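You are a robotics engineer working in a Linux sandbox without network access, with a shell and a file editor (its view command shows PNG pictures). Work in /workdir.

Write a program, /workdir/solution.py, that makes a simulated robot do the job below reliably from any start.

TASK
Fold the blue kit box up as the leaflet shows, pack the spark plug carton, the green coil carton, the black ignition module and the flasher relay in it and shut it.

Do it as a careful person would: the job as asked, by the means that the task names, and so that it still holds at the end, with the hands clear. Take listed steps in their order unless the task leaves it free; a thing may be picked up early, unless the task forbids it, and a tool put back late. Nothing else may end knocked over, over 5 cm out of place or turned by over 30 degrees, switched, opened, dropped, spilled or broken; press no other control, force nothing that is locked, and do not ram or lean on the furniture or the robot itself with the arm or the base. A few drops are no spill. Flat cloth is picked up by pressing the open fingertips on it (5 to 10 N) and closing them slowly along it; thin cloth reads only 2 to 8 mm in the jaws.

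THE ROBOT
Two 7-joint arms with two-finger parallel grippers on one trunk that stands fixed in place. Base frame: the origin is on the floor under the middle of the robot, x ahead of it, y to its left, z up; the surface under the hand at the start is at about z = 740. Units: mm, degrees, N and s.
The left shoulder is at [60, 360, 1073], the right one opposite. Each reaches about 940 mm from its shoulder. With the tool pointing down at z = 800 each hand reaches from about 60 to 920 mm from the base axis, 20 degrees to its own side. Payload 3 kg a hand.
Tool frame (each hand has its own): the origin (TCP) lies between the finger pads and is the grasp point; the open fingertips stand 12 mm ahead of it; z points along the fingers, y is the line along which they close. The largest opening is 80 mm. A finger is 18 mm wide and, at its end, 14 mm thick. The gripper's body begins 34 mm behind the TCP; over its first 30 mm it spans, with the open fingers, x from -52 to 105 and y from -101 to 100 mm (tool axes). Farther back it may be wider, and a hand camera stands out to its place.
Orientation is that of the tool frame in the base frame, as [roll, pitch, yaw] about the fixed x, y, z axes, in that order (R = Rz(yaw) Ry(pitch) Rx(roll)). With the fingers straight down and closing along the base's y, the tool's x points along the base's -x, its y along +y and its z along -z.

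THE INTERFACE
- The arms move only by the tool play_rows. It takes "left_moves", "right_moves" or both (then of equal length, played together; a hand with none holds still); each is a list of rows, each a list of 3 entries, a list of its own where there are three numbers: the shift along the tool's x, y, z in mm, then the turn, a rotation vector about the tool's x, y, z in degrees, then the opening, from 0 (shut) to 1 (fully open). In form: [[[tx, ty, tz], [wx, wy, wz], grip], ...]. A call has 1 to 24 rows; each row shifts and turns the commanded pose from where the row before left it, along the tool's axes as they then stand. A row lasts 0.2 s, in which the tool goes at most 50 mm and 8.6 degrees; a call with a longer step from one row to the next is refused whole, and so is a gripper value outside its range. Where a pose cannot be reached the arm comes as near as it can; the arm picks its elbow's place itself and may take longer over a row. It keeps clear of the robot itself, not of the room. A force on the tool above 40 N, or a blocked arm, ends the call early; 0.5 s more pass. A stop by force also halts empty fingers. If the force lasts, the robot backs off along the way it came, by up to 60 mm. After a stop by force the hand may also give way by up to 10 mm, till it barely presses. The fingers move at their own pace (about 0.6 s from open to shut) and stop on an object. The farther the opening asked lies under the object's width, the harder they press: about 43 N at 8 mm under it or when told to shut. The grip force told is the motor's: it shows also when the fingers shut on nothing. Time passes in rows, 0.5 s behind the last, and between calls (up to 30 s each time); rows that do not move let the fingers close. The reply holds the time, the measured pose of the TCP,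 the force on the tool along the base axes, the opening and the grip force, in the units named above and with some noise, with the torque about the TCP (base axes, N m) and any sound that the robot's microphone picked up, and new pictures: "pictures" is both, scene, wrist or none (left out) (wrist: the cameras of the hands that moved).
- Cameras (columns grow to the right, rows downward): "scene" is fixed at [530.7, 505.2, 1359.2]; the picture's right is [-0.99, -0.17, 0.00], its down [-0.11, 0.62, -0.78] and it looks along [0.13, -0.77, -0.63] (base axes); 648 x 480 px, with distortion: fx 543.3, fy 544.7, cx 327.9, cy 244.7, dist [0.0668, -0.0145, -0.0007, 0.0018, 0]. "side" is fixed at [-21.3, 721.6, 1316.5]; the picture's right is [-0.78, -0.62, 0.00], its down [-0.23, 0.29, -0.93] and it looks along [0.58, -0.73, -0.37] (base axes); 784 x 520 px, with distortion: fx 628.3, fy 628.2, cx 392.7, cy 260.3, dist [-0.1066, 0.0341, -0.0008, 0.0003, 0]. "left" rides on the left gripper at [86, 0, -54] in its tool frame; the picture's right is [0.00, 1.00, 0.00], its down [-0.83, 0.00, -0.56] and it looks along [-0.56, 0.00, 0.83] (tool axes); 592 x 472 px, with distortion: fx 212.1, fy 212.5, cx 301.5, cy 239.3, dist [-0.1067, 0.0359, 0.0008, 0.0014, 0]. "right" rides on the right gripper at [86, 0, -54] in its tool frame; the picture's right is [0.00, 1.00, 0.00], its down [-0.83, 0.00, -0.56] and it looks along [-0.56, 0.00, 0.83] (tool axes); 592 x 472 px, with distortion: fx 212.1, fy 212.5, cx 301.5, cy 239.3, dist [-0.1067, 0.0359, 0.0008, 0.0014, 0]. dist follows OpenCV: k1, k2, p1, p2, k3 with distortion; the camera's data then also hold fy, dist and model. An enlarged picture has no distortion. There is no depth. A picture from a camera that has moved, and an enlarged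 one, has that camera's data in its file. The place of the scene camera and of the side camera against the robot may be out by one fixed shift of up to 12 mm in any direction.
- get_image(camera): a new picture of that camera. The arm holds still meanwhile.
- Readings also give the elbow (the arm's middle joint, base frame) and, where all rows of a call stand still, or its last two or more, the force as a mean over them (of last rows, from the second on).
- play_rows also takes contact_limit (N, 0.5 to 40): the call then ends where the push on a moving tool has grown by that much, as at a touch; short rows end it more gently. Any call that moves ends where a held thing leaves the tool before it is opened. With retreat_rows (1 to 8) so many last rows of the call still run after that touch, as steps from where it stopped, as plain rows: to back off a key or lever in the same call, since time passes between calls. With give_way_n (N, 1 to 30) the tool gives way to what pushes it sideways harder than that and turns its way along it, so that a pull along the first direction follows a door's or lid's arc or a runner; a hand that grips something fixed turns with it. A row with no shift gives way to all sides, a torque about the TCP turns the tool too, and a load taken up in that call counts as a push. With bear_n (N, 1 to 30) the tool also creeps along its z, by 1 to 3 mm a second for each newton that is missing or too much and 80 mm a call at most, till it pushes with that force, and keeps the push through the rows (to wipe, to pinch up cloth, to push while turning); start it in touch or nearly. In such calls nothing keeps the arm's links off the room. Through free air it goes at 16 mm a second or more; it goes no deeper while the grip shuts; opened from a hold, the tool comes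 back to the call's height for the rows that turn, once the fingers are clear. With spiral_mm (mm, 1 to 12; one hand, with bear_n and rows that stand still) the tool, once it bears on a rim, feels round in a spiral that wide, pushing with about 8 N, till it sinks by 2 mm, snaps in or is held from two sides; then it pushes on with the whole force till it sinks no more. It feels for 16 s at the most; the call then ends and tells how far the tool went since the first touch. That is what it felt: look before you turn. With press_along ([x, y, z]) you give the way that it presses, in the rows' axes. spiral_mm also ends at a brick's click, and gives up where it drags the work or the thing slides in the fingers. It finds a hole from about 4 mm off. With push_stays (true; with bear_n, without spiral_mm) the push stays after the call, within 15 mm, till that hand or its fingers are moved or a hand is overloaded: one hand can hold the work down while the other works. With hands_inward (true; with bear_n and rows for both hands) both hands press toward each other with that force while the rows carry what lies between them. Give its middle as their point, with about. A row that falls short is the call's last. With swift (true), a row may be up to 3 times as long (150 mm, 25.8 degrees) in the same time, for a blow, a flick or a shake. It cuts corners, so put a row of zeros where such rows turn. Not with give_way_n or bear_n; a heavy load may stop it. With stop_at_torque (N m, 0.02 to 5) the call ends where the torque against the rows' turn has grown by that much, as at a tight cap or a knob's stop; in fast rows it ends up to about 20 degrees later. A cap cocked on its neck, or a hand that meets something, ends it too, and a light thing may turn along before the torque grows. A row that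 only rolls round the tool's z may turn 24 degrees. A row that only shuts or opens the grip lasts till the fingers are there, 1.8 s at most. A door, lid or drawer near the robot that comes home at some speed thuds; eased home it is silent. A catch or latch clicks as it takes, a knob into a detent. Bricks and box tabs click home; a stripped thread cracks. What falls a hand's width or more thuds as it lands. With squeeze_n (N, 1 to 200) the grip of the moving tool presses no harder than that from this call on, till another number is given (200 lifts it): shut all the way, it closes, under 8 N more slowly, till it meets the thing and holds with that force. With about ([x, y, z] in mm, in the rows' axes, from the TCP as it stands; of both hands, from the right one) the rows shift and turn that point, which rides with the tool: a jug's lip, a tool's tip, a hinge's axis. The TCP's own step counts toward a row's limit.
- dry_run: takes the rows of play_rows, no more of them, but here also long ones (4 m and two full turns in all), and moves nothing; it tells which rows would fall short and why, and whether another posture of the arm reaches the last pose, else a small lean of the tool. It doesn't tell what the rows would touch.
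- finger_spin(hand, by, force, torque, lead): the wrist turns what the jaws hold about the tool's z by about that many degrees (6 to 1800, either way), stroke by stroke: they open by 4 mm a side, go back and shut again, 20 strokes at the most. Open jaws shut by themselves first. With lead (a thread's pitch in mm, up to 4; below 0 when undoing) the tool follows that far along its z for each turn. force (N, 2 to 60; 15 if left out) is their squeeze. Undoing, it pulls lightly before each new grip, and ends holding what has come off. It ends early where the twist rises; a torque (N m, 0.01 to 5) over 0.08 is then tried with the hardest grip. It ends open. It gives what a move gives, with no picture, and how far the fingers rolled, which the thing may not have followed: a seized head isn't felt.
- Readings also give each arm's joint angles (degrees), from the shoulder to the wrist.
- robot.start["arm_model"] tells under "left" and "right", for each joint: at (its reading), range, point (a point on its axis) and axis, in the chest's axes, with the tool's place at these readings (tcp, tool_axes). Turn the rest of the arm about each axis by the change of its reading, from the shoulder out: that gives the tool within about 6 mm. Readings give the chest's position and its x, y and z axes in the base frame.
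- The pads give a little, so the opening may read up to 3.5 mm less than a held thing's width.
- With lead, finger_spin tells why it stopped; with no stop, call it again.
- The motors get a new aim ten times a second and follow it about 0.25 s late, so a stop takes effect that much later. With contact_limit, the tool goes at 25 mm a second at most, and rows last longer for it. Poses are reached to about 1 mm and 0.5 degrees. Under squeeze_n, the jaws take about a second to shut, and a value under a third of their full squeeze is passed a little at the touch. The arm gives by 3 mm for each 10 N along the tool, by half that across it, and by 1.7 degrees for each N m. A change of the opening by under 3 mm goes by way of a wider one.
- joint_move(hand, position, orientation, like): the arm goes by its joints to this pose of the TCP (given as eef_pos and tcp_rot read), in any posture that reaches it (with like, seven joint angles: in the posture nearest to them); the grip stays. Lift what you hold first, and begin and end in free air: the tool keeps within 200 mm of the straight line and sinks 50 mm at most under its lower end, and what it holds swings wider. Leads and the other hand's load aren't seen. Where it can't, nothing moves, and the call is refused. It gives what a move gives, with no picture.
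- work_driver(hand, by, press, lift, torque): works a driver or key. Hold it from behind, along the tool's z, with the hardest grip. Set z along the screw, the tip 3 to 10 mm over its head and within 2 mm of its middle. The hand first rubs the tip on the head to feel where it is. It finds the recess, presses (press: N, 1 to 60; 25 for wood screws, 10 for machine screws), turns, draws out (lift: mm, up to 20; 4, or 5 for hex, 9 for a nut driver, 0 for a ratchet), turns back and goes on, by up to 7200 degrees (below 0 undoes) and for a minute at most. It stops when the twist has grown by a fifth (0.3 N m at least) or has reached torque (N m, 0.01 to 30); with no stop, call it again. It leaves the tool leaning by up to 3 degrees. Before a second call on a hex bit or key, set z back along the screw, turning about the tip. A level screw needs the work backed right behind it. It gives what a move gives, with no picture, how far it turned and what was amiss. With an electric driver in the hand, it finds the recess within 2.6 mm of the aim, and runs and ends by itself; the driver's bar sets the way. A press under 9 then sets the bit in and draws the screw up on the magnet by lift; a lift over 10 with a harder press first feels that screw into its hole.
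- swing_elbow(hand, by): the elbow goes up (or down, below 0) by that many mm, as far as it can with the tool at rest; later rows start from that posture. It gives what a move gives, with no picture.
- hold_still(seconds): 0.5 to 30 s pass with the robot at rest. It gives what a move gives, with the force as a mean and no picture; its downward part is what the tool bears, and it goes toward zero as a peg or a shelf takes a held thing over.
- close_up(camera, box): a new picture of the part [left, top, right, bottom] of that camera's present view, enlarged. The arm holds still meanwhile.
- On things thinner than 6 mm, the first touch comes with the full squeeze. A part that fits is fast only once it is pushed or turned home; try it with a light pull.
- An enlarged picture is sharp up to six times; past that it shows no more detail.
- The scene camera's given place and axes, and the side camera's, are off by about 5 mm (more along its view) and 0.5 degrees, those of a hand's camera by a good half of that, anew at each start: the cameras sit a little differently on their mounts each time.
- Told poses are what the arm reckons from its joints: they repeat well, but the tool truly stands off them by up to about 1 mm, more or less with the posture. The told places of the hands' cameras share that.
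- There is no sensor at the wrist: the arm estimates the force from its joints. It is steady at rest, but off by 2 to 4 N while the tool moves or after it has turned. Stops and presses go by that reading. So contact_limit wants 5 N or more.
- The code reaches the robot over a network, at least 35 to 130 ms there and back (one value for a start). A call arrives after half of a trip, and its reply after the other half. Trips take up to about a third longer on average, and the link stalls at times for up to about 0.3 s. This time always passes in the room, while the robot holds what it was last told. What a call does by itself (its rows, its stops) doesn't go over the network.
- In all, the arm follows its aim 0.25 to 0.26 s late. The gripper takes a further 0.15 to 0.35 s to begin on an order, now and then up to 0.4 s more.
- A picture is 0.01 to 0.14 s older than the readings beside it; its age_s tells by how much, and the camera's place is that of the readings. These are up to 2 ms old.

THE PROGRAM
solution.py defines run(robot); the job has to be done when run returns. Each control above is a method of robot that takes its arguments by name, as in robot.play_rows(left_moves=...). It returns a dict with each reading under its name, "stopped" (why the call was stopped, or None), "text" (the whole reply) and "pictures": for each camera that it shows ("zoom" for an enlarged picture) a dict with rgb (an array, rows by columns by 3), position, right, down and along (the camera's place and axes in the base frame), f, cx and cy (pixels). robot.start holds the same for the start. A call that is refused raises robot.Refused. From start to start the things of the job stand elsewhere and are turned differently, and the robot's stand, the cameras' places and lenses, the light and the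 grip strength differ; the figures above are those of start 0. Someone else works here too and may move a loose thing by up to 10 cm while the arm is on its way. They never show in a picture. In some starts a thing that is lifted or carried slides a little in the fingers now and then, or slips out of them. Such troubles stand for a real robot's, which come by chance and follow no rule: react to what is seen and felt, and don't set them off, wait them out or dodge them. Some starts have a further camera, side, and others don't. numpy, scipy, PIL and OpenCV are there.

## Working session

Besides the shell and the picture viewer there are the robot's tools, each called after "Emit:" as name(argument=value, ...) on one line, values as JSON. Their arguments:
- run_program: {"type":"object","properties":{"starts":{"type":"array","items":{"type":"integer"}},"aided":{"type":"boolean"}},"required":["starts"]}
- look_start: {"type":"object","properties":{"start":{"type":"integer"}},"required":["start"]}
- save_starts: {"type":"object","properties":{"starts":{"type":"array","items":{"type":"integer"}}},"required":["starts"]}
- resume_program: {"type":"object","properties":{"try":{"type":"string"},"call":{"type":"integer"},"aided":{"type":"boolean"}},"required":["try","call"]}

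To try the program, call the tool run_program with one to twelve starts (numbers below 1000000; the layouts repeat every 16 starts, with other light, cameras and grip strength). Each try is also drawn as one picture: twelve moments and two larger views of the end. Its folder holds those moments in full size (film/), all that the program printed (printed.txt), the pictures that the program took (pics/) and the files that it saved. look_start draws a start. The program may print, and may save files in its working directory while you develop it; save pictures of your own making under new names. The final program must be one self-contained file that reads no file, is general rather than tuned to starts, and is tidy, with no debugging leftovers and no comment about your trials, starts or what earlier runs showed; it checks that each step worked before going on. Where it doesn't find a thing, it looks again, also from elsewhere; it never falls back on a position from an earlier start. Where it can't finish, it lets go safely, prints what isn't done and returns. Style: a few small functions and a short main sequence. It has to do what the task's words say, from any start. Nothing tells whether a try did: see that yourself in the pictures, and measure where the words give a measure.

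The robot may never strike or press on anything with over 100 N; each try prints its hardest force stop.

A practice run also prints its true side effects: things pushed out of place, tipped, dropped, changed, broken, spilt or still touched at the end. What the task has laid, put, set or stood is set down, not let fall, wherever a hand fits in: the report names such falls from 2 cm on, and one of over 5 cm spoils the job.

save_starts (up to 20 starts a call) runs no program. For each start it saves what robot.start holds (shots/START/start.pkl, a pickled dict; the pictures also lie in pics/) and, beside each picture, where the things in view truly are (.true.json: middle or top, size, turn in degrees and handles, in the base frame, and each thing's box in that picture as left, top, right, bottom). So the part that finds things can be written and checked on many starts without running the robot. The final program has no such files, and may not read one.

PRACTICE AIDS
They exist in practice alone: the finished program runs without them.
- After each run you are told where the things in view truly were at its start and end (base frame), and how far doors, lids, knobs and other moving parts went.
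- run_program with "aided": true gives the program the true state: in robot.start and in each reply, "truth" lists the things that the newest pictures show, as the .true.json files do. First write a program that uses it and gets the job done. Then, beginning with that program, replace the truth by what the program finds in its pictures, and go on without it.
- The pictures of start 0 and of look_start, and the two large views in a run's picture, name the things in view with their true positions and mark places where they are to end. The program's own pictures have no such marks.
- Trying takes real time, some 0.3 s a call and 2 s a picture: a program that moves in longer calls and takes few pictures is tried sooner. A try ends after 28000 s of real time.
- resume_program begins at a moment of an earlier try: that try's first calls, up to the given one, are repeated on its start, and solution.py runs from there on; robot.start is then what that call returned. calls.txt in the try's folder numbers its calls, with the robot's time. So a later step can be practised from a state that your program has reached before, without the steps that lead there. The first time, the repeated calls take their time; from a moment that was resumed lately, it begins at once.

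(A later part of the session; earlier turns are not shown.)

```bash
cd /workdir && cat src/c_see.py src/dev.py src/dev0.py; cat mk; cat ls_; cat mc.py; diff src/e_fold.py src_ok115/e_fold.py
```

```text
# ---------------------------------------------------------------- seeing

COLOURS = {  # lowest and highest (warmth, greenness), once the light's cast is taken out
    'wood': ((0.125, -0.03), (0.25, 0.05)), 'card': ((-1, -0.08), (-0.14, 0.03)), 'grey': ((-0.06, -0.035), (0.07, 0.035)),
    'red': ((0.05, -1), (1, -0.1)), 'green': ((-1, 0.09), (1, 1))}


class Room(namedtuple('Room', 'front rear wall end easel easel_from easel_to')):
    """The table's long edges (x), its two ends (y) and the foot of the leaflet's easel (x, y, y)."""

    def on_table(self, points, margin=0):
        x, y = points[..., 0], points[..., 1]
        beside_easel = (x < self.easel - margin) | (y < self.easel_from - margin) | (y > self.easel_to + margin)
        return beside_easel & (np.min([x - self.front, self.rear - x, y - self.wall, self.end - y], 0) > margin)

    def leaflet(self):
        return np.array([(self.easel + z / 4, y, TABLE + z) for y in (self.easel_from, self.easel_to) for z in (0, 150)])


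def depth_in_blue(blueness):
    """Each pixel's signed distance from the edge of the blue, which is put halfway up the local contrast."""
    blueness, window = np.minimum(blueness, 0.25), np.ones((9, 9))
    level = np.clip((0.25 + cv2.erode(blueness, window)) / 2, 0.03, 0.16)
    blue = cv2.resize(blueness - level, None, fx=3, fy=3) > 0
    inside, outside = (cv2.distanceTransform(np.uint8(mask), cv2.DIST_L2, 5) for mask in (blue, ~blue))
    return cv2.resize(inside - outside, blueness.shape[::-1], interpolation=cv2.INTER_AREA) / 3


class View:
    """A new picture from a hand's camera, sorted by colour."""

    def __init__(self, hand):
        self.hand = hand
        self.picture = picture = hand.robot.get_image(camera=hand.name)['pictures'][hand.name]
        self.eye = np.array(picture['position'], float)
        self.axes = np.c_[picture['right'], picture['down'], picture['along']]
        self.lens = np.array([[picture['f'], 0, picture['cx']], [0, picture.get('fy', picture['f']), picture['cy']], [0, 0, 1]])
        self.distortion = np.array(picture.get('dist', np.zeros(5)), float)
        rgb = cv2.GaussianBlur(picture['rgb'].astype(np.float32), (0, 0), 0.6) + 3
        self.ground, self.clear = self.trace(rgb.shape[:2])
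        wood = rgb[self.clear & (np.abs(self.ground - WORK_AREA) < (150, 400)).all(2) & (rgb[..., 0] > 1.35 * rgb[..., 2])]
        if len(wood) > 5000:
            hand.gains = np.float32((0.42, 0.34, 0.24) / np.median(wood, axis=0))
        brightness = rgb @ hand.gains
        red, green, blue = cv2.split(rgb * hand.gains / brightness[..., None])
        tint = cv2.merge([red - blue, green - (red + blue) / 2])
        self.maps = {name: cv2.inRange(tint, *bounds) // 255 for name, bounds in COLOURS.items()}
        self.maps['black'] = self.maps['grey'] * (brightness < 0.6)
        things = cv2.morphologyEx(1 - self.maps['wood'] - self.maps['card'], cv2.MORPH_OPEN, np.ones((3, 3)))
        self.maps['any'] = cv2.morphologyEx(things, cv2.MORPH_CLOSE, np.ones((5, 5)))
        self.depth_in_card = depth = depth_in_blue(blue - red)
        contrast = np.hypot(*np.gradient(np.log(cv2.GaussianBlur(rgb.sum(2), (0, 0), 1.2))))
        self.maps['cover'] = np.clip(depth, -1, 1)
        self.maps['edge'] = np.clip(np.maximum(12 * contrast * (depth > -3), 2.5 - np.abs(depth)), 0.3, 1) - 0.5

    def trace(self, shape):
        """Where each pixel looks on the table's plane, and which look down steeply and past the fingers."""
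        pixels = np.float32(np.indices(shape)[::-1].transpose(1, 2, 0))
        flat = cv2.undistortPoints(pixels.reshape(-1, 1, 2), self.lens, self.distortion).reshape(pixels.shape)
        rays = np.dstack([flat, np.ones(shape)]) @ self.axes.T
        slope = rays[..., :2] / np.maximum(-rays[..., 2:], 1e-3)
        past_fingers = flat[..., 1] < np.where(np.abs(flat[..., 0]) < self.hand.gap / 250, 0.7, 0.24)
        return self.eye[:2] + slope * (self.eye[2] - TABLE), (np.linalg.norm(slope, axis=2) < 2) & past_fingers

    def project(self, points):
        ray = ((points - self.eye) @ self.axes - self.hand.mount[:3]) @ turn(self.hand.mount[3:], 1)
        flat = np.clip(ray[..., :2] / np.maximum(ray[..., 2:], 1e-3), -3, 3)
        k1, k2, p1, p2, k3 = self.distortion
        rr = (flat ** 2).sum(-1, keepdims=True)
        bent = flat * (1 + rr * (k1 + rr * (k2 + rr * k3)) + 2 * flat @ [[p2], [p1]]) + rr * (p2, p1)
        return bent @ self.lens[:2, :2] + self.lens[:2, 2]

    def sample(self, image, points, beyond=0.0):
        return map_coordinates(image, np.moveaxis(self.project(points), -1, 0)[::-1], float, order=1, cval=beyond)

    def silhouette(self, *bodies, hollow=False):
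        """A mask of the pixels that these convex sets of points cover, or only outline."""
        mask = np.zeros(self.clear.shape, np.uint8)
        for body in bodies:
            hull = cv2.convexHull(np.int32(16 * np.clip(self.project(body), -999, 1999)))
            if hollow:
                cv2.polylines(mask, [hull], True, 1, shift=4)
            else:
                cv2.fillConvexPoly(mask, hull, 1, shift=4)
        return mask

    def total(self, image, *bodies, hollow=False):
        mask = self.silhouette(*bodies, hollow=hollow)
        return cv2.mean(image, mask)[0] * cv2.countNonZero(mask)

    def mean(self, image, body):
        return self.total(image, body) / (1 + cv2.contourArea(cv2.convexHull(np.float32(self.project(body)))))

    def edge_distance(self, points):
        """How many pixels the points lie inside (+) or outside (-) the blue card's outline."""
        return self.sample(self.depth_in_card, points, 99)


def table_grid(spacing, height=0):
    xs, ys = np.arange(430, 1030, spacing), np.arange(-780, 380, spacing)
    return np.stack(np.meshgrid(xs, ys, TABLE + height, indexing='ij'), -1)[:, :, 0]


def longest_run(flags, values):
    runs, count = label(flags)
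    if not count:
        raise Trouble('the table does not look as expected')
    inside = values[runs == np.argmax(np.bincount(runs)[1:]) + 1]
    return inside[0], inside[-1]


def find_room(views):
    grid = table_grid(3)
    xs, ys = grid[:, 0, 0], grid[0, :, 1]
    wood, card = (np.max([view.sample(view.maps[name] * view.clear, grid) for view in views], 0) > 0.5 for name in ('wood', 'card'))
    wall, end = longest_run((wood | card)[(xs > 550) & (xs < 800)].mean(0) > 0.2, ys)
    across = (ys > wall) & (ys < end)
    front, rear = longest_run(wood[:, across].mean(1) > 0.1, xs)
    first, last = longest_run(across & (wood[(xs > 890) & (xs < 930)].mean(0) < 0.3), ys)
    leaflet = ~(wood | card)[:, (ys > first) & (ys < last)]
    easel, _ = longest_run((xs > 780) & (leaflet.mean(1) > 0.15), xs)
    return Room(front, rear, wall, end, easel - 5, first - 25, last + 25)


def misfit(distances, cap):
    """Rim points may lie hidden within the blue, so those outside it count for more."""
    return np.where(distances > 0, np.minimum(distances, cap), np.minimum(-distances, 2 * cap)).mean(-1)


def search_box(box, views):
    """Put the box at the pose, anywhere on the table, whose outline fits the pictures best."""
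    shifts = table_grid(14)[5:30, 25:68].reshape(-1, 1, 3) - TABLE * Z
    shape, above, found = Box((0, 0, 0), box.angles), 9 * TABLE * Z, []
    outline = shape.rims(above)[shape.on_outline(above)][::4]
    for yaw in range(0, 360, 5):
        costs = sum(misfit(view.edge_distance(outline @ turn(Z, -yaw) + shifts), 10) for view in views)
        found.append((costs.min(), *shifts[costs.argmin(), 0, :2], yaw))
    box.pose = np.array(min(found)[1:], float)


def likeness(box, view):
    """How well the card covers the blue, and how much of its rims lies on edges."""
    panels = box.panels(view.eye)
    return view.total(view.maps['cover'], *panels) / 4 + view.total(view.maps['edge'], *panels, hollow=True)


def scan_creases(box, views, names):
    """Try every angle for the named creases, one by one and all together."""
    def score(angles):
        change = sum(abs(angles[name] - expected[name]) for name in names)
        return sum(likeness(Box(box.pose, angles), view) for view in views) - 0.15 * change
    expected, singly = box.angles, [[name] for name in names]
    for group in [*singly[::-1], names, *singly] if len(names) > 1 else singly:
        angles = np.arange(-35 if 'ear' in group[0] else 0, 120, 2.5)
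        box.angles = max(box.angles, *[{**box.angles, **dict.fromkeys(group, angle)} for angle in angles], key=score)


def fit_outline(box, views, apply, spreads, scales):
    """Least squares on the card's outline; apply() sets the unknowns, which are expected within their spreads of 0."""
    def residuals(change, scale):
        apply(change * spreads)
        distances = np.concatenate([view.edge_distance(box.rims(view.eye)[shown[view]]) for view in views]) / scale
        return np.r_[distances / np.hypot(1, distances), change]
    change, shown = np.zeros(len(spreads)), {view: box.on_outline(view.eye) for view in views}
    for scale in scales:
        change = least_squares(lambda values: residuals(values - 1, scale), change + 1, max_nfev=20).x - 1
    apply(change * spreads)


def fit_box(box, views, scales):
    """Refine the box's pose and its folded creases; what the pictures do not show stays as it was."""
    pose, folded = box.pose, {name: angle for name, angle in box.angles.items() if abs(angle) > 10}

    def apply(change):
        box.pose = pose + change[:3]
        box.angles.update({name: angle + more for (name, angle), more in zip(folded.items(), change[3:])})
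    fit_outline(box, views, apply, np.r_[10, 10, 4, [5] * len(folded)], scales)


def fit_mount(hand, box, views):
    """Correct a camera's mounting so that its views of the flat blank agree with one another."""
    pose = box.pose

    def apply(change):
        box.pose, hand.mount = pose + change[:3], change[3:]
    fit_outline(box, views, apply, np.r_[10, 10, 4, [5] * 3, [0.5] * 3], (10, 4, 1.5))


def climb(score, start, steps):
    """The place of a score's nearest peak."""
    best, height = np.array(start, float), score(start)
    for scale in (1, 0.5, 0.25, 0.1):
        while True:
            trials = best + scale * np.r_[np.diag(steps), -np.diag(steps)]
            heights = [score(trial) for trial in trials]
            if max(heights) <= height:
                break
            best, height = trials[np.argmax(heights)], max(heights)
    return best


def colour_peaks(part, matching, room):
    """The few places on the table where most pixels match the part."""
    grid = table_grid(4, 0.7 * part.shape[2])
    colour = np.max([view.sample(image > 0.5, grid) for view, image in matching.items()], 0) * room.on_table(grid, -20)
    colour = cv2.GaussianBlur(colour, (0, 0), part.shape[0] / 12)
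    peaks = (colour == cv2.dilate(colour, np.ones((15, 15)))) & (colour > 0.03 + colour.max() / 4)
    return grid[peaks][np.argsort(-colour[peaks])[:4], :2]


def find_part(part, evidence, room):
    """Fit a part's outline wherever its colour shows, and keep the best fit. False if nothing is like it."""
    def cover(pose, shape):
        return sum(view.total(image, part.corners(pose, shape)) for view, image in matching.items())

    def quality(fit):
        return max(view.mean(image, part.corners(*fit)) for view, image in evidence.items())
    matching = {view: np.minimum(image, 0.35 + cv2.dilate(view.maps[part.colour], np.ones((11, 11))))
                for view, image in evidence.items()}
    candidates = []
    for middle in colour_peaks(part, matching, room):
        fits = [(climb(lambda pose: cover(pose, shape), (*middle, yaw), (6, 6, 15)), shape)
                for shape in part.shapes for yaw in range(0, shape[3], 45)]
        fits = [fit for fit in fits if quality(fit) > 0.4 and room.on_table(fit[0], -8)]
        if fits:  # to count as tipped over, a part must fit clearly better so
            candidates.append(max(fits, key=lambda fit: cover(*fit) - 0.15 * abs(cover(*fit)) * part.shapes.index(fit[1])))
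    part.pose, part.shape = max(candidates, key=quality, default=(part.pose, part.shape))
    return bool(candidates)


def find_parts(cell, views, wanted):
    """Those of the wanted parts that the views show; plain colours come first, and each part hides its pixels from the rest."""
    evidence = {}
    for view in views:
        vivid = view.maps['red'] + view.maps['green'] > 0
        thing = np.where(vivid | cell.room.on_table(view.ground, 4), 2.0 * view.maps['any'] - 1, 0.3 * view.maps['grey'])
        evidence[view] = cv2.blur(thing * view.clear * (vivid | (view.silhouette(cell.room.leaflet()) == 0)), (3, 3))
    found = set()
    for part in sorted(cell.parts, key=lambda part: (part in wanted, ('green', 'red', 'black', 'any').index(part.colour))):
        if part in wanted and find_part(part, evidence, cell.room):
            found.add(part)
        if part.pose is not None:
            for view, image in evidence.items():
                image[cv2.dilate(view.silhouette(part.corners(part.pose)), np.ones((7, 7))) > 0] = 0
    return found

# ======== dev harness
import pickle, builtins, os, time, traceback
np.set_printoptions(precision=1,suppress=True,linewidth=250)
def print(*a):
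    with open('log.txt','a') as f: builtins.print(*a,file=f)
SHORT={n:''.join(w[0] for w in n.split()).upper() if ' ' in n else n for n in PANELS}; SHORT.update({'far wing':'FWG','near wing':'NWG'})
class Spy:
    def __init__(s,r): s.r=r; s.start={'arm_model':AM,**r.start}; s.Refused=r.Refused; s.T={}; s.fresh={}; s.n=0; s.t=r.start['t']; s.pics=[]; s.verbose=False; s.note(r.start)
    def note(s,r):
        tr=r.get('truth') or []
        if isinstance(tr,dict): tr=tr.get('things',tr)
        for t in tr:
            n=t['name'].replace('blue kit box ','').replace('right ','near ').replace('left ','far ').replace('lid ','').replace('black ','').replace('green ',''); s.T[n]=s.fresh[n]=t
    def __getattr__(s,k):
        def call(**kw):
            s.n+=1
            try: r=getattr(s.r,k)(**kw)
            except s.Refused as e: print('    REFUSED #%d'%s.n,k,str(e)[:200]); raise
            if k=='get_image': s.note(r); s.pics.append((s.n,kw['camera'],r['pictures'][kw['camera']]))
            elif k!='dry_run':
                s.t=r['t']; s.fresh={}
                ex=[l[:150] for l in r['text'].split('\n') if not l.startswith(('t:','left_','right_','chest','left joints','right joints','stops so'))]
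                hs=[h for h in ('left','right') if h+'_moves' in kw]
                F=max([np.linalg.norm(r[h+'_ft_force']) for h in hs]+[0])
                if r['stopped'] and 'contact_limit' not in kw or [e for e in ex if 'push stays' not in e and 'bear' not in e and 'as was asked' not in e] or (F>13 and 'bear_n' not in kw) or s.verbose: print('    #%d t=%.0f'%(s.n,s.t),r['stopped'] and r['stopped'][:50],ex[:3],*['%s %s F%s w%.1f'%(h[0],np.array(r[h+'_eef_pos']),np.array(r[h+'_ft_force']),r[h+'_width']) for h in hs])
                g=gap_between(r['left_joint angles'],r['right_joint angles']); door=r['right_elbow'][1]+412
                with open('arms.txt','a') as f: builtins.print(s.n,'%.0f %s'%g,'door %.0f'%door,k[0],*[np.int32(r[h+k]) for h in ('left_','right_') for k in ('eef_pos','elbow','joint angles')],file=f)
                if g[0]<15 or door<15: print('    CLOSE #%d %.0f %s door %.0f'%(s.n,*g,door))
            return r
        return call
def spy(name,after):
    f=globals()[name]
    def g(*a,**k):
        try: r=f(*a,**k)
        except Trouble: after(None,*a,**k); raise
        after(r,*a,**k); return r
    globals()[name]=g
def dump(kind,views,**k):
    pickle.dump(dict(kind=kind,pics=[(v.hand.name,v.picture,v.hand.mount,v.hand.gains) for v in views],T=dict(SPY.T),fresh=set(SPY.fresh),room=CELL.room and tuple(CELL.room),**k),open('d%04d_%s.pkl'%(SPY.n,kind),'wb'))
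_track=track
def track(box,views,*creases):
    dump('box',views,pose=box.pose,angles=dict(box.angles),creases=creases)
    try: _track(box,views,*creases)
    finally:
        t=SPY.fresh.get('blue kit box'); e=t and np.r_[box.pose[:2]-t['centre'][:2],wrap(box.pose[2]-t['yaw'])]
        print('  #%d t=%.0f box'%(SPY.n,SPY.t),''.join(v.hand.name[0] for v in views),box.pose,'err',e,' '.join('%s=%.0f%s'%(SHORT[n],a,'/%.0f'%SPY.fresh[n]['now'] if n in SPY.fresh else '') for n,a in box.angles.items() if abs(a)>3 or n in SPY.fresh and abs(SPY.fresh[n]['now'])>3))
_fp=find_parts
def find_parts(c,views,wanted):
    dump('parts',views,parts=[(p.pose,p.shape) for p in c.parts],wanted=[p.name for p in wanted])
    F=_fp(c,views,wanted); o=['NOT:'+p.name.split()[0] for p in wanted if p not in F and len(views)>1]
    for p in F:
        t=SPY.fresh.get(p.name); o.append('%s%s%s%s'%(p.name.split()[0],np.int32(p.pose),'*'*p.shapes.index(p.shape),'e'+str(np.int32(np.round(np.r_[p.pose[:2]-t['centre'][:2],wrap(p.pose[2]-t['yaw'],p.shape[3])]))) if t else ''))
    print('  #%d parts'%SPY.n,' '.join(' '.join(o).split()).replace('[ ','[')); return F
spy('fit_mount',lambda r,h,b,v:(dump('mount',v,pose=b.pose),print('  mount',h.name,np.round(h.mount,2).tolist(),b.pose,SPY.T.get('blue kit box',{}).get('centre'),SPY.T.get('blue kit box',{}).get('yaw'))))
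spy('pick',lambda r,c,h,p,square:print('  #%d pick'%SPY.n,p.name,h.name,h.place,'roll %.0f lean %.0f'%(h.roll(h.axes),-np.degrees(np.arcsin(h.axes[2,0]))),'w',h.read('width')))
spy('put',lambda r,c,h,p,w:print('  #%d put'%SPY.n,p.name,w and w.place))
spy('find_room',lambda r,v:print('  room',r and np.array(r)))
def state(c): return dict(box=(c.box.pose,c.box.angles),parts=[(p.pose,p.shape) for p in c.parts],room=c.room and tuple(c.room),hands=[(h.mount,h.gains,h.clicks) for h in c.hands])
def load(c,f):
    S=pickle.load(open(f,'rb')); c.box=Box(*S['box']); c.box.angles.setdefault('floor',0); c.room=Room(*S['room'])
    for p,q in zip(c.parts,S['parts']): p.pose,p.shape=q
    for h,q in zip(c.hands,S['hands']): h.mount,h.gains,h.clicks=q
_ud=Hand.undrift
def ud(h):
    e=h.place-h.read('eef_pos'); _ud(h)
    if abs(e).max()>2: print('    drift #%d'%SPY.n,h.name[0],e)
Hand.undrift=ud
_lg=let_go
def let_go(c):
    import sys
    print('  TROUBLE #%d'%SPY.n,str(sys.exc_info()[1])[:150],[(f.name,f.lineno) for f in traceback.extract_tb(sys.exc_info()[2])][1:5]); _lg(c)
def run(robot):
    global SPY,CELL
    SPY=Spy(robot); SPY.Refused=robot.Refused; CELL=c=Cell(SPY); t0=time.time()
    try:
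        if RESUME: load(c,RESUME)
        for i,step in list(enumerate(STEPS.values()))[FIRST:LAST]:
            print('STEP',i,step.__name__,'#%d t=%.0f real %.0f'%(SPY.n,SPY.t,time.time()-t0)); pickle.dump(state(c),open('state%d.pkl'%i,'wb'))
            SPY.verbose=i in VERBOSE
            def once(c):
                try: step(c)
                except Trouble as e: raise RuntimeError(e)
            attempt(c,step if NTRIES>1 else once)
        print('END #%d t=%.0f real %.0f'%(SPY.n,SPY.t,time.time()-t0)); pickle.dump(state(c),open('state%d.pkl'%(i+1),'wb'))
        withdraw(c)
    except Exception as e: print('#%d'%SPY.n,''.join(traceback.format_exception(e.__context__ or e))[-500:]); SPY.get_image(camera='scene')

import pickle, builtins
np.set_printoptions(precision=1,suppress=True,linewidth=200)
def print(*a):
    with open('log.txt','a') as f: builtins.print(*a,file=f)
def run(robot):
    L,R=Hand(robot,'left'),Hand(robot,'right')
    play({L:[Way(np.array([600,40,1000.]),tool(-X))],R:[Way(np.array([600,-420,1000.]),tool(-X))]})
    out={}
    for h in (L,R):
        r=robot.get_image(camera=h.name); out[h.name]=(r['pictures'][h.name],r['truth'],h.measured())
    r=robot.close_up(camera='right',box=[150,50,450,300]); out['zoom']=r['pictures']['zoom']; print(r['text'],r['pictures']['zoom']['rgb'].shape)
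    pickle.dump(out,open('survey.pkl','wb'))
    for w in (Way(np.array([900,-520,762.]),step=4000),Way(np.array([700,-520,762.]),tool(Y),step=4000),Way(np.array([700,-520,762.]),turn(Z,-140)@tool(-X),step=4000)):
        r=robot.dry_run(right_moves=[x for x,_ in R.rows([w],400)]); print({k:v for k,v in r.items() if k not in('truth',)})
#!/bin/bash
# mk FIRST LAST [resume_state] [tries] [verbose]
cd /workdir; cat src/[a-f]_*.py src/arms.py src/dev.py > solution.py
echo "FIRST,LAST,RESUME,NTRIES,VERBOSE=${1:-0},${2:-99},'${3:+/workdir/runs/$3/state$1.pkl}',${4:-1},[$5]" >> solution.py; python3 -c "import solution"
#!/bin/bash
# short summary of last run(s): troubles and last box line
n=${1:-$(ls /workdir/runs|tail -1|cut -c1-3)}; for d in /workdir/runs/${n}_*; do echo "== ${d##*/}" $(grep STEP $d/log.txt | awk '{printf "%s:%s ",$2,$4}') $(grep END $d/log.txt) clicks $(grep -o click $d/log.txt | wc -l) picks $(grep -c ' pick ' $d/log.txt); grep -E 'TROUBLE|REFUSED|Error|CLOSE #[0-9]+ (-|[0-7] )|door (-|[0-9]$)' $d/log.txt | sed -E 's/stopped in row [0-9]+//; s/the force on the tool passed its limit at//; s/\(the readings are from after the stop\)//; s/; the commanded pose is now the me[a-z ]*//; s/, [0-9]+\)//g; s/[(\x27]//g' | cut -c1-170; grep ' box ' $d/log.txt | tail -1 | grep -oE '(BW|lid|flap|NWG|FWG)=[^ ]*' | tr '\n' ' '; echo; done
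import sys,glob,multiprocessing as mp,collections
exec(''.join(open(f).read() for f in sorted(glob.glob('src/[a-f]_*.py'))))
class FH(Hand):
    def __init__(s,n): s.name,s.side=n,1 if n=='left' else -1; s.place=np.array([583,200*s.side,1000.]); s.axes=tool(-X); s.gap=80; s.w=80
    def read(s,k): return s.w
    def reaches(s,way): return np.linalg.norm(way.place-300*way.axes[:,2]-(60,360*s.side,1073))<=770
def scene(seed):
    g=np.random.default_rng(seed); c=Cell.__new__(Cell); c.left,c.right=c.hands=FH('left'),FH('right'); c.g=g; c.log=[]
    wall=g.uniform(-700,-630); e=wall+g.uniform(120,365); c.room=Room(502,1027,wall,wall+g.uniform(888,906),502+g.uniform(322,367),e,e+470)
    while True:
        flip=g.random()<.15
        c.box=Box((502+g.uniform(145,220),wall+g.uniform(440,625)-120*flip,g.uniform(155,200)+180*flip))
        if c.room.on_table(c.box.rims(Z),-45).all() and c.box.rims(Z)[:,0].max()<c.room.easel+5: break
    c.parts=kit_parts(); pts=c.box.rims(Z)[:,:2]; hulls=[np.float32(p[:,:2]) for p in c.box.panels(Z)]
    for p in c.parts:
        anyw=g.random()<.1
        while True:
            y=g.uniform(50,880) if anyw else g.uniform(50,240) if 'carton' in p.name else g.uniform(690,880)
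            p.pose=np.array([502+g.uniform(24,385),wall+y,g.uniform(0,360)]); r=p.rim(p.pose)
            if c.room.on_table(r,0).all() and cdist(r[:,:2],pts).min()>15 and all(cv2.pointPolygonTest(h,tuple(p.pose[:2]),False)<0 for h in hulls) and min(np.hypot(p.pose[0]-60,p.pose[1]-s*360) for s in (1,-1))<860: break
        pts=np.r_[pts,r[:,:2]]
    return c
def survey(c):
    for p in c.loose(): p.pose=p.pose+c.g.normal(0,1,3)
def pick(c,h,p,square):
    w=plan_grasp(c,h,p,p.pose,square); h.place,h.axes=w.place,w.axes; h.w=p.shape[1] if abs(w.axes[:2,1]@polar(1,p.pose[2]))<.7 else p.shape[0]
def put(c,h,p,w):
    if w is None: raise Trouble(f'no room to set the {p.name} down')
    p.pose=carried_pose(h,p,w); c.log.append((p.name[:5],*map(int,p.pose[:2])))
def drag(h,w,s,f):
    if f==7: return
    p=min(C.parts,key=lambda p:np.linalg.norm(p.pose[:2]-w.place[:2])); p.pose[:2]+=0.8*s; C.log.append(('pull',p.name[:5]))
def one(seed):
    global C
    C=c=scene(seed); st='slide'; info=(np.int32(c.room).tolist(),np.int32(c.box.pose).tolist(),[np.int32(p.pose).tolist() for p in c.parts])
    def att(f):
        for k in range(3):
            try: return f()
            except Trouble:
                survey(c)
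                if k==2: raise
    def pk():
        for _ in range(14):
            if c.loose(): relocate(c,c.loose()[0],packing=True)
        if c.loose(): raise Trouble('not packed')
    try:
        att(lambda:slide_blank(c)); st='square'; c.box.angles['near side' if c.box.axes()[0,0]<0 else 'far side']=90; att(lambda:clear_table(c))
        c.box.pose=np.array(WORK_POSE)+(6,-5,0.); c.box.angles.update({n:90 for n in PANELS if n!='floor'}); c.box.angles.update({'back wall':33,'lid':0,'flap':44}); st='pack'
        att(pk)
    except Trouble as e: return seed,st,str(e),info[0],[np.int32(p.pose).tolist() for p in c.loose()],c.log
    return seed,'ok',len(c.log)
if __name__=='__main__':
    cv2.setNumThreads(1)
    with mp.Pool() as P: R=P.map(one,range(int(sys.argv[1])),1)
    print(collections.Counter(r[1:3] for r in R))
    for r in [r for r in R if r[1]!='ok'][:int(sys.argv[2])]: print(str([r[0],r[1],r[2][-22:-5],r[3][2:],r[4],r[5][-3:]]).replace(' ','').replace(chr(39),''))
7,8d6
< LID_LOOKOUT = (0, 260, 110), FROM_BACK
< AT_FLAP = 32 * X, tool(X, 20)
193a192,200
> def fold_wings_and_flap(cell):
>     """The flap is only creased lightly: its spring against the front wall is what keeps the lid shut."""
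>     lookout = (0, 260, 110), FROM_BACK
>     hold(cell.box, cell.left, (0, 139, 0), FROM_FRONT, 25)
>     for end in SIDES:
>         fold_until(cell, cell.right, f'{end} wing', 85, lookout, fold_up, 241 * Y, FROM_BACK, 156, 12)
>     fold_until(cell, cell.right, 'flap', 34, lookout, fold_up, 32 * X, tool(X, 20), 92, 0)
> 
> 
199,233d205
< def hold_lid(cell):
<     """Hold the lid flat on the table; if it stands up, ease it down first."""
<     box, hand, raised = cell.box, cell.right, cell.box.angles['back wall']
<     if raised > 8:
<         hold_front_wall(cell)
<         arc = [box.at(lid_point(wall, 0, 110) + Z, tool(Y), gap=0, step=10) for wall in np.linspace(raised + 12, 0, 6)]
<         hand.travel(arc[0], 220)
<         hand.move(*arc)
<         hand.travel(box.at(*LID_LOOKOUT))
<     hold(box, cell.left, (0, 139, 0), FROM_FRONT, 25)
<     box.angles.update({'back wall': 0, 'lid': 0})
< 
< 
< def lift_flap(cell, name):
<     prise(cell.right, fingertip(cell.box, name, *AT_FLAP), 45, 52)
< 
< 
< def swing_by_flap(box, hand):
<     """Scoop the flap's edge into the jaws and swing the lid up, pulled taut so that only the back wall's crease gives."""
<     def pinch(wall, flap, gap=0, reach=35, step=10):
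<         point = lid_point(wall, 0, 142) + np.r_[45, polar(reach, wall + flap)]
<         return box.at(point, turn(X, max(wall + flap, 76 - wall) - 90) @ tool(X), 0 * Z, gap, step)
<     start, bend = box.angles['back wall'] + 0.75 * box.angles['lid'], box.angles['flap'] + 0.25 * box.angles['lid']
<     hand.travel(pinch(start, max(bend, 27), 26, 46), 85 + 4 * start)
<     hand.move(pinch(start, max(bend, 27), 26, 46), pinch(start, bend + 30, 18, step=3),
<               *[pinch(start + lift, bend + 33, 18, step=5) for lift in (4, 12)])
<     hand.grip(0, squeeze=20)
<     hand.move(*[pinch(wall, np.interp(wall - start, (12, 48), (bend + 33, bend / 2)), 0, np.interp(wall - start, (12, 30), (35, 40)))
<                 for wall in np.linspace(start + 12, 92, 14)])
<     hand.robot.hold_still(seconds=10)
<     hand.move(*[pinch(wall, bend, 0, 40) for wall in (75, 65, 55, 45)])
<     hand.grip(48)
<     hand.move(pinch(45, bend, 48, 75))
< 
< 
234a207
>     """Swing the lid up by its flap, which bends the back wall's crease and leaves the lid's own straight."""
236,238c209,212
<     if box.angles['flap'] < 15:
<         hold_lid(cell)
<         fold_until(cell, hand, 'flap', 15, LID_LOOKOUT, lift_flap)
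---
> 
>     def pinch(wall, flap, gap=0, reach=35):
>         point = lid_point(wall, 0, 142) + np.r_[0, polar(reach, wall + flap)]
>         return box.at(point, turn(X, wall + flap - 90) @ tool(X), 0 * Z, gap, 10)
240c214,222
<     swing_by_flap(box, hand)
---
>     start = box.angles['back wall']
>     hand.travel(pinch(start, 68, 52, 105))
>     hand.move(pinch(start, 68, 52))
>     hand.grip(0, squeeze=20)
>     hand.move(*[pinch(wall, 68 - wall / 2) for wall in np.linspace(start, 90, 10)])
>     cell.robot.hold_still(seconds=10)
>     hand.move(*[pinch(wall, 45) for wall in (75, 65, 55, 45)])
>     hand.grip(48)
>     hand.move(pinch(45, 45, 48, 75))
245,252d226
< 
< 
< def fold_wings_and_flap(cell):
<     """The flap is only creased lightly: its spring against the front wall is what keeps the lid shut."""
<     hold_lid(cell)
<     for end in SIDES:
<         fold_until(cell, cell.right, f'{end} wing', 85, LID_LOOKOUT, fold_up, 241 * Y, FROM_BACK, 156, 12)
<     fold_until(cell, cell.right, 'flap', 39, LID_LOOKOUT, fold_up, *AT_FLAP, 92, 0)
```

```bash
cd /workdir; ls; ls runs | tail -20
```

```text
cam.py
e1.py
ed.py
fake.py
ik.py
lf
lg
looks.py
lp
ls_
mc.py
mk
mont.py
mx
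off.py
old
pics
rounds.py
runs
shots
solution.py
src
src_101
src_bak7
src_ok092
src_ok093
src_ok108
src_ok115
start0
t1.py
t10.py
t11.py
t12.py
t13.py
t14.py
t15.py
t16.py
t17.py
t18.py
t19.py
t2.py
t20.py
t3.py
t4.py
t5.py
t6.py
t7.py
t8.py
t9.py
tr.py
x1.py
x2.py
x3.py
x4.py
xlib.py
108_start145
108_start153
109_start153
110_start153
111_start153
112_start153
113_start153
114_start153
115_start200
115_start201
115_start202
115_start203
115_start204
115_start205
116_start153
117_start153
118_start153
119_start153
120_start153
121_start153
```

```bash
cd /workdir && cat runs/121_start153/log.txt | cut -c1-230; ls runs/121_start153; cat mx x3.py xlib.py | head -120
```

```text
STEP 6 fold_back_wall #0 t=683 real 0
    drift #1 l [ 1.1 -1.2  6.6]
  #13 t=698 box lr [ 597.2 -117.2  179.5] err [ 2.2  0.8 -0.5] FW=90/90 WT=90/90 IW=90/89 NS=93 NFE=90 NBE=87/90 FS=93 FFE=90 FBE=93/91
  #13 parts ignition[675 177 48]e[2 -5 -3] coil[570 -545 -7]e[1 0 -2] flasher[547 189 15]e[2 0 2] spark[697 -595 67]e[0 -2 0]
  #22 parts coil[571 -545 -4]e[2 1 0]
  #27 pick coil carton right [ 571.6 -545.4  774. ] roll -94 lean 0 w 43.9
  #39 put coil carton [ 620. -530.  774.]
  #42 t=730 box lr [ 597.3 -117.2  179.5] err [ 2.3  0.8 -0.5] FW=90/90 WT=90/90 IW=90/89 NS=93 NFE=90 NBE=87/90 FS=93 FFE=90 FBE=93/91
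  #42 parts ignition[674 179 48]e[1 -2 -3] coil[621 -531 0]e[1 -1 0] flasher[546 189 26]e[1 0 -2] spark[696 -595 67]e[-1 -2 0]
  #54 t=750 box r [ 596.8 -118.7  179.4] err [ 1.8 -0.7 -0.6] FW=90/90 WT=90 IW=90 NS=93/89 NFE=90 NBE=87/90 FS=93/89 FFE=90 FBE=93/91
  #65 t=770 box r [ 596.8 -119.   179.5] err [ 0.8  0.  -0.5] FW=90/90 WT=90 IW=90 flap=21/21 NS=93/89 NFE=90 NBE=87/90 FS=93/89 FFE=90 FBE=93/91
  #72 t=778 box l [ 594.8 -119.3  179.2] err [-1.2 -1.3 -0.8] FW=90/90 WT=90/90 IW=90 flap=21/21 NS=93/89 NFE=90 NBE=87/90 FS=93/89 FFE=90 FBE=93/91
  #91 t=829 box r [ 597.8 -119.8  179.1] err [1.8 0.2 0.1] FW=90/90 WT=90/90 IW=90/89 BW=34/35 flap=21/20 NS=93/89 NFE=90/90 NBE=87/90 FS=93/89 FFE=90 FBE=93/91
STEP 7 fold_wings_and_flap #91 t=829 real 171
    drift #92 l [ 0.1 -1.3  6.6]
  #103 t=843 box lr [ 598.1 -120.8  179.2] err [ 2.1 -0.8  0.2] FW=90/90 WT=90/90 IW=90/89 BW=34/34 flap=21/20 NS=93 NFE=90 NBE=87/90 FS=93 FFE=90 FBE=93/91
  #103 parts ignition[674 179 45]e[1 -2 -7] coil[620 -530 -2]e[0 0 -2] flasher[546 189 18]e[1 0 6] spark[697 -596 67]e[0 -2 0]
  #113 t=857 box l [ 594.8 -121.5  179. ] err [-1.2 -1.5 -0. ] FW=90/90 WT=90/90 IW=90/89 BW=34 flap=21/20 NS=93/89 NFE=90/90 NBE=87 FS=93/89 FFE=90/90 FBE=93/91
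    drift #124 l [ 0.5 -0.1  6.6]
  #135 t=892 box r [ 598.5 -121.2  179.2] err [ 1.5 -0.2  0.2] FW=90/90 WT=90/90 IW=90 BW=0/4 flap=21/20 NS=93/89 NFE=90 NBE=87/90 FS=93/89 FFE=90 FBE=93/91
  #148 t=929 box r [ 599.2 -121.3  179.5] err [ 1.2 -0.3 -0.5] FW=90/90 WT=90/90 IW=90 BW=0/4 flap=21/20 NS=93/89 NFE=90 NBE=87/90 NWG=92/90 FS=93/89 FFE=90 FBE=93/91
  #151 t=932 box r [ 599.1 -121.3  179.4] err [ 1.1 -0.3 -0.6] FW=90/90 WT=90/90 IW=90 BW=0/4 flap=21/20 NS=93/89 NFE=90 NBE=87/90 NWG=92/90 FS=93/89 FFE=90 FBE=93/91
  #162 t=966 box r [ 599.7 -121.3  179.3] err [ 1.7 -0.3 -0.7] FW=90/90 WT=90/90 IW=90 BW=0/4 flap=21/20 NS=93/89 NFE=90 NBE=87/90 NWG=92/90 FS=93/89 FFE=90 FBE=93/91 FWG=92/91
  #165 t=969 box r [ 599.8 -121.3  179.3] err [ 1.8 -0.3 -0.7] FW=90/90 WT=90/90 IW=90 BW=0/4 flap=20/20 NS=93/89 NFE=90 NBE=87/90 NWG=92/90 FS=93/89 FFE=90 FBE=93/91 FWG=92/91
  #179 t=992 box r [ 600.4 -121.6  179.2] err [ 1.4 -0.6 -0.8] FW=90/90 WT=90/90 IW=90 BW=0/4 flap=50/50 NS=93/89 NFE=90 NBE=87/90 NWG=92/90 FS=93/89 FFE=90 FBE=93/91 FWG=92/91
STEP 8 fold_back_wall #179 t=992 real 345
    drift #180 l [ 0.2 -0.8 16.3]
    drift #182 l [ 0.3 -1.3 16.1]
  #188 t=1004 box lr [ 597.7 -121.9  181. ] err [-0.3 -1.9  2. ] FW=90/90 WT=90/90 IW=90/89 BW=0/4 flap=50/50 NS=93 NFE=90 NBE=87/90 NWG=92/90 FS=93 FFE=90 FBE=93/91 FWG=92/91
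  #188 parts ignition[674 181 41]e[1 -1 -11] coil[619 -531 0]e[0 -1 0] flasher[546 190 -1]e[1 0 0] spark[697 -595 67]e[0 -1 0]
  #198 t=1018 box l [ 596.8 -121.5  179.1] err [-1.2 -1.5  0.1] FW=90/90 WT=90/90 IW=90/89 flap=50/50 NS=93/89 NFE=90 NBE=87/90 NWG=92/90 FS=93/89 FFE=90/90 FBE=93/91 FWG=92
  #214 t=1062 box r [ 606.8 -123.6  178.6] err [ 7.8  6.4 -0.4] FW=90/90 WT=90/90 IW=90/89 BW=37 flap=39/43 NS=93/89 NFE=90 NBE=87/90 NWG=92/90 FS=93/89 FFE=90 FBE=93/91 FWG=92
END #214 t=1062 real 422
    drift #215 l [ 0.6 -0.7  8.9]
arms.txt
calls.txt
d0013_box.pkl
d0013_parts.pkl
d0022_parts.pkl
d0042_box.pkl
d0042_parts.pkl
d0054_box.pkl
d0065_box.pkl
d0072_box.pkl
d0091_box.pkl
d0103_box.pkl
d0103_parts.pkl
d0113_box.pkl
d0135_box.pkl
d0148_box.pkl
d0151_box.pkl
d0162_box.pkl
d0165_box.pkl
d0179_box.pkl
d0188_box.pkl
d0188_parts.pkl
d0198_box.pkl
d0214_box.pkl
film
film.png
log.txt
pics
printed.txt
solution.py
state6.pkl
state7.pkl
state8.pkl
state9.pkl
#!/bin/bash
# mx experiment_file : builds solution.py with an experiment (defines exp(c))
cd /workdir; cat src/[a-f]_*.py src/arms.py src/dev.py xlib.py $1 > solution.py
cat >> solution.py <<'F'
def run(robot):
    global SPY,CELL
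    SPY=Spy(robot); CELL=c=Cell(SPY)
    try: exp(c)
    except Exception: print(traceback.format_exc()[-700:])
F
python3 -c "import solution"
def exp(c):
    load(c,'/workdir/runs/119_start153/stateA.pkl'); box,hand=c.box,c.right; C=('right','left','scene')
    def pinch(wall, flap, gap=0, reach=35, step=10):
        point = lid_point(wall, 0, 142) + np.r_[45, polar(reach, wall + flap)]
        return box.at(point, turn(X, max(wall + flap, 76 - wall) - 90) @ tool(X), 0*Z, gap, step)
    f=box.angles['flap']
    w=pinch(0,f+6,26,48); hand.travel(w,75); hand.move(w)
    hand.move(pinch(0,f+30,18,step=3),pinch(4,f+33,18,step=5),pinch(12,f+33,18,step=5)); ang(c,'scooped',C)
    hand.grip(0,squeeze=20); ang(c,'pinched',C); print(hand.read('ft_force'),hand.read('width'))
    for wall in (20,28,36,50,70,90):
        hand.move(pinch(wall,max(62-wall,25),reach=np.interp(wall,(12,30),(35,40)))); ang(c,wall,C); print(hand.read('ft_force'))
    hand.move(*[pinch(w,max(62-w,25),reach=40) for w in (80,70,60,50,40,30)]); hand.grip(30); hand.move(pinch(30,34,30,75)); ang(c,'let go',C)
    hand.rise(220); ang(c,'up',C); pickle.dump(state(c),open('stateB.pkl','wb'))
    ways=[box.at(lid_point(q,0,110)+Z,tool(Y),gap=0,step=10) for q in np.linspace(42,0,6)]
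    hand.travel(ways[0],220); hand.move(*ways); ang(c,'flat'); hand.move(*ways[::-1]); ang(c,'released',C)
    SPY.hold_still(seconds=10); ang(c,'later',C)
def tp(c,cams=('right',)):
    for k in cams: SPY.get_image(camera=k)
    t=SPY.T['blue kit box']; return np.r_[t['centre'][:2],t['yaw']%360]
def rep(c,h,tag,cams=('left','right')):
    p=tp(c,cams); print(tag,'#%d'%SPY.n,'d',(h.read('eef_pos')-h.place)@c.box.axes(),'F',h.read('ft_force')@c.box.axes(),'w',h.read('width'),p,' '.join('%s=%.0f'%(SHORT[n],SPY.fresh[n]['now']) for n in PANELS if n in SPY.fresh and abs(SPY.fresh[n]['now'])>3))
def ang(c,tag,cams=('right','scene')):
    p=tp(c,cams); print(tag,'#%d'%SPY.n,p,[SPY.fresh.get(n,{}).get('now') for n in LID_CREASES],'top z',SPY.fresh.get('wall top',{}).get('centre',[0]*3)[2])
```

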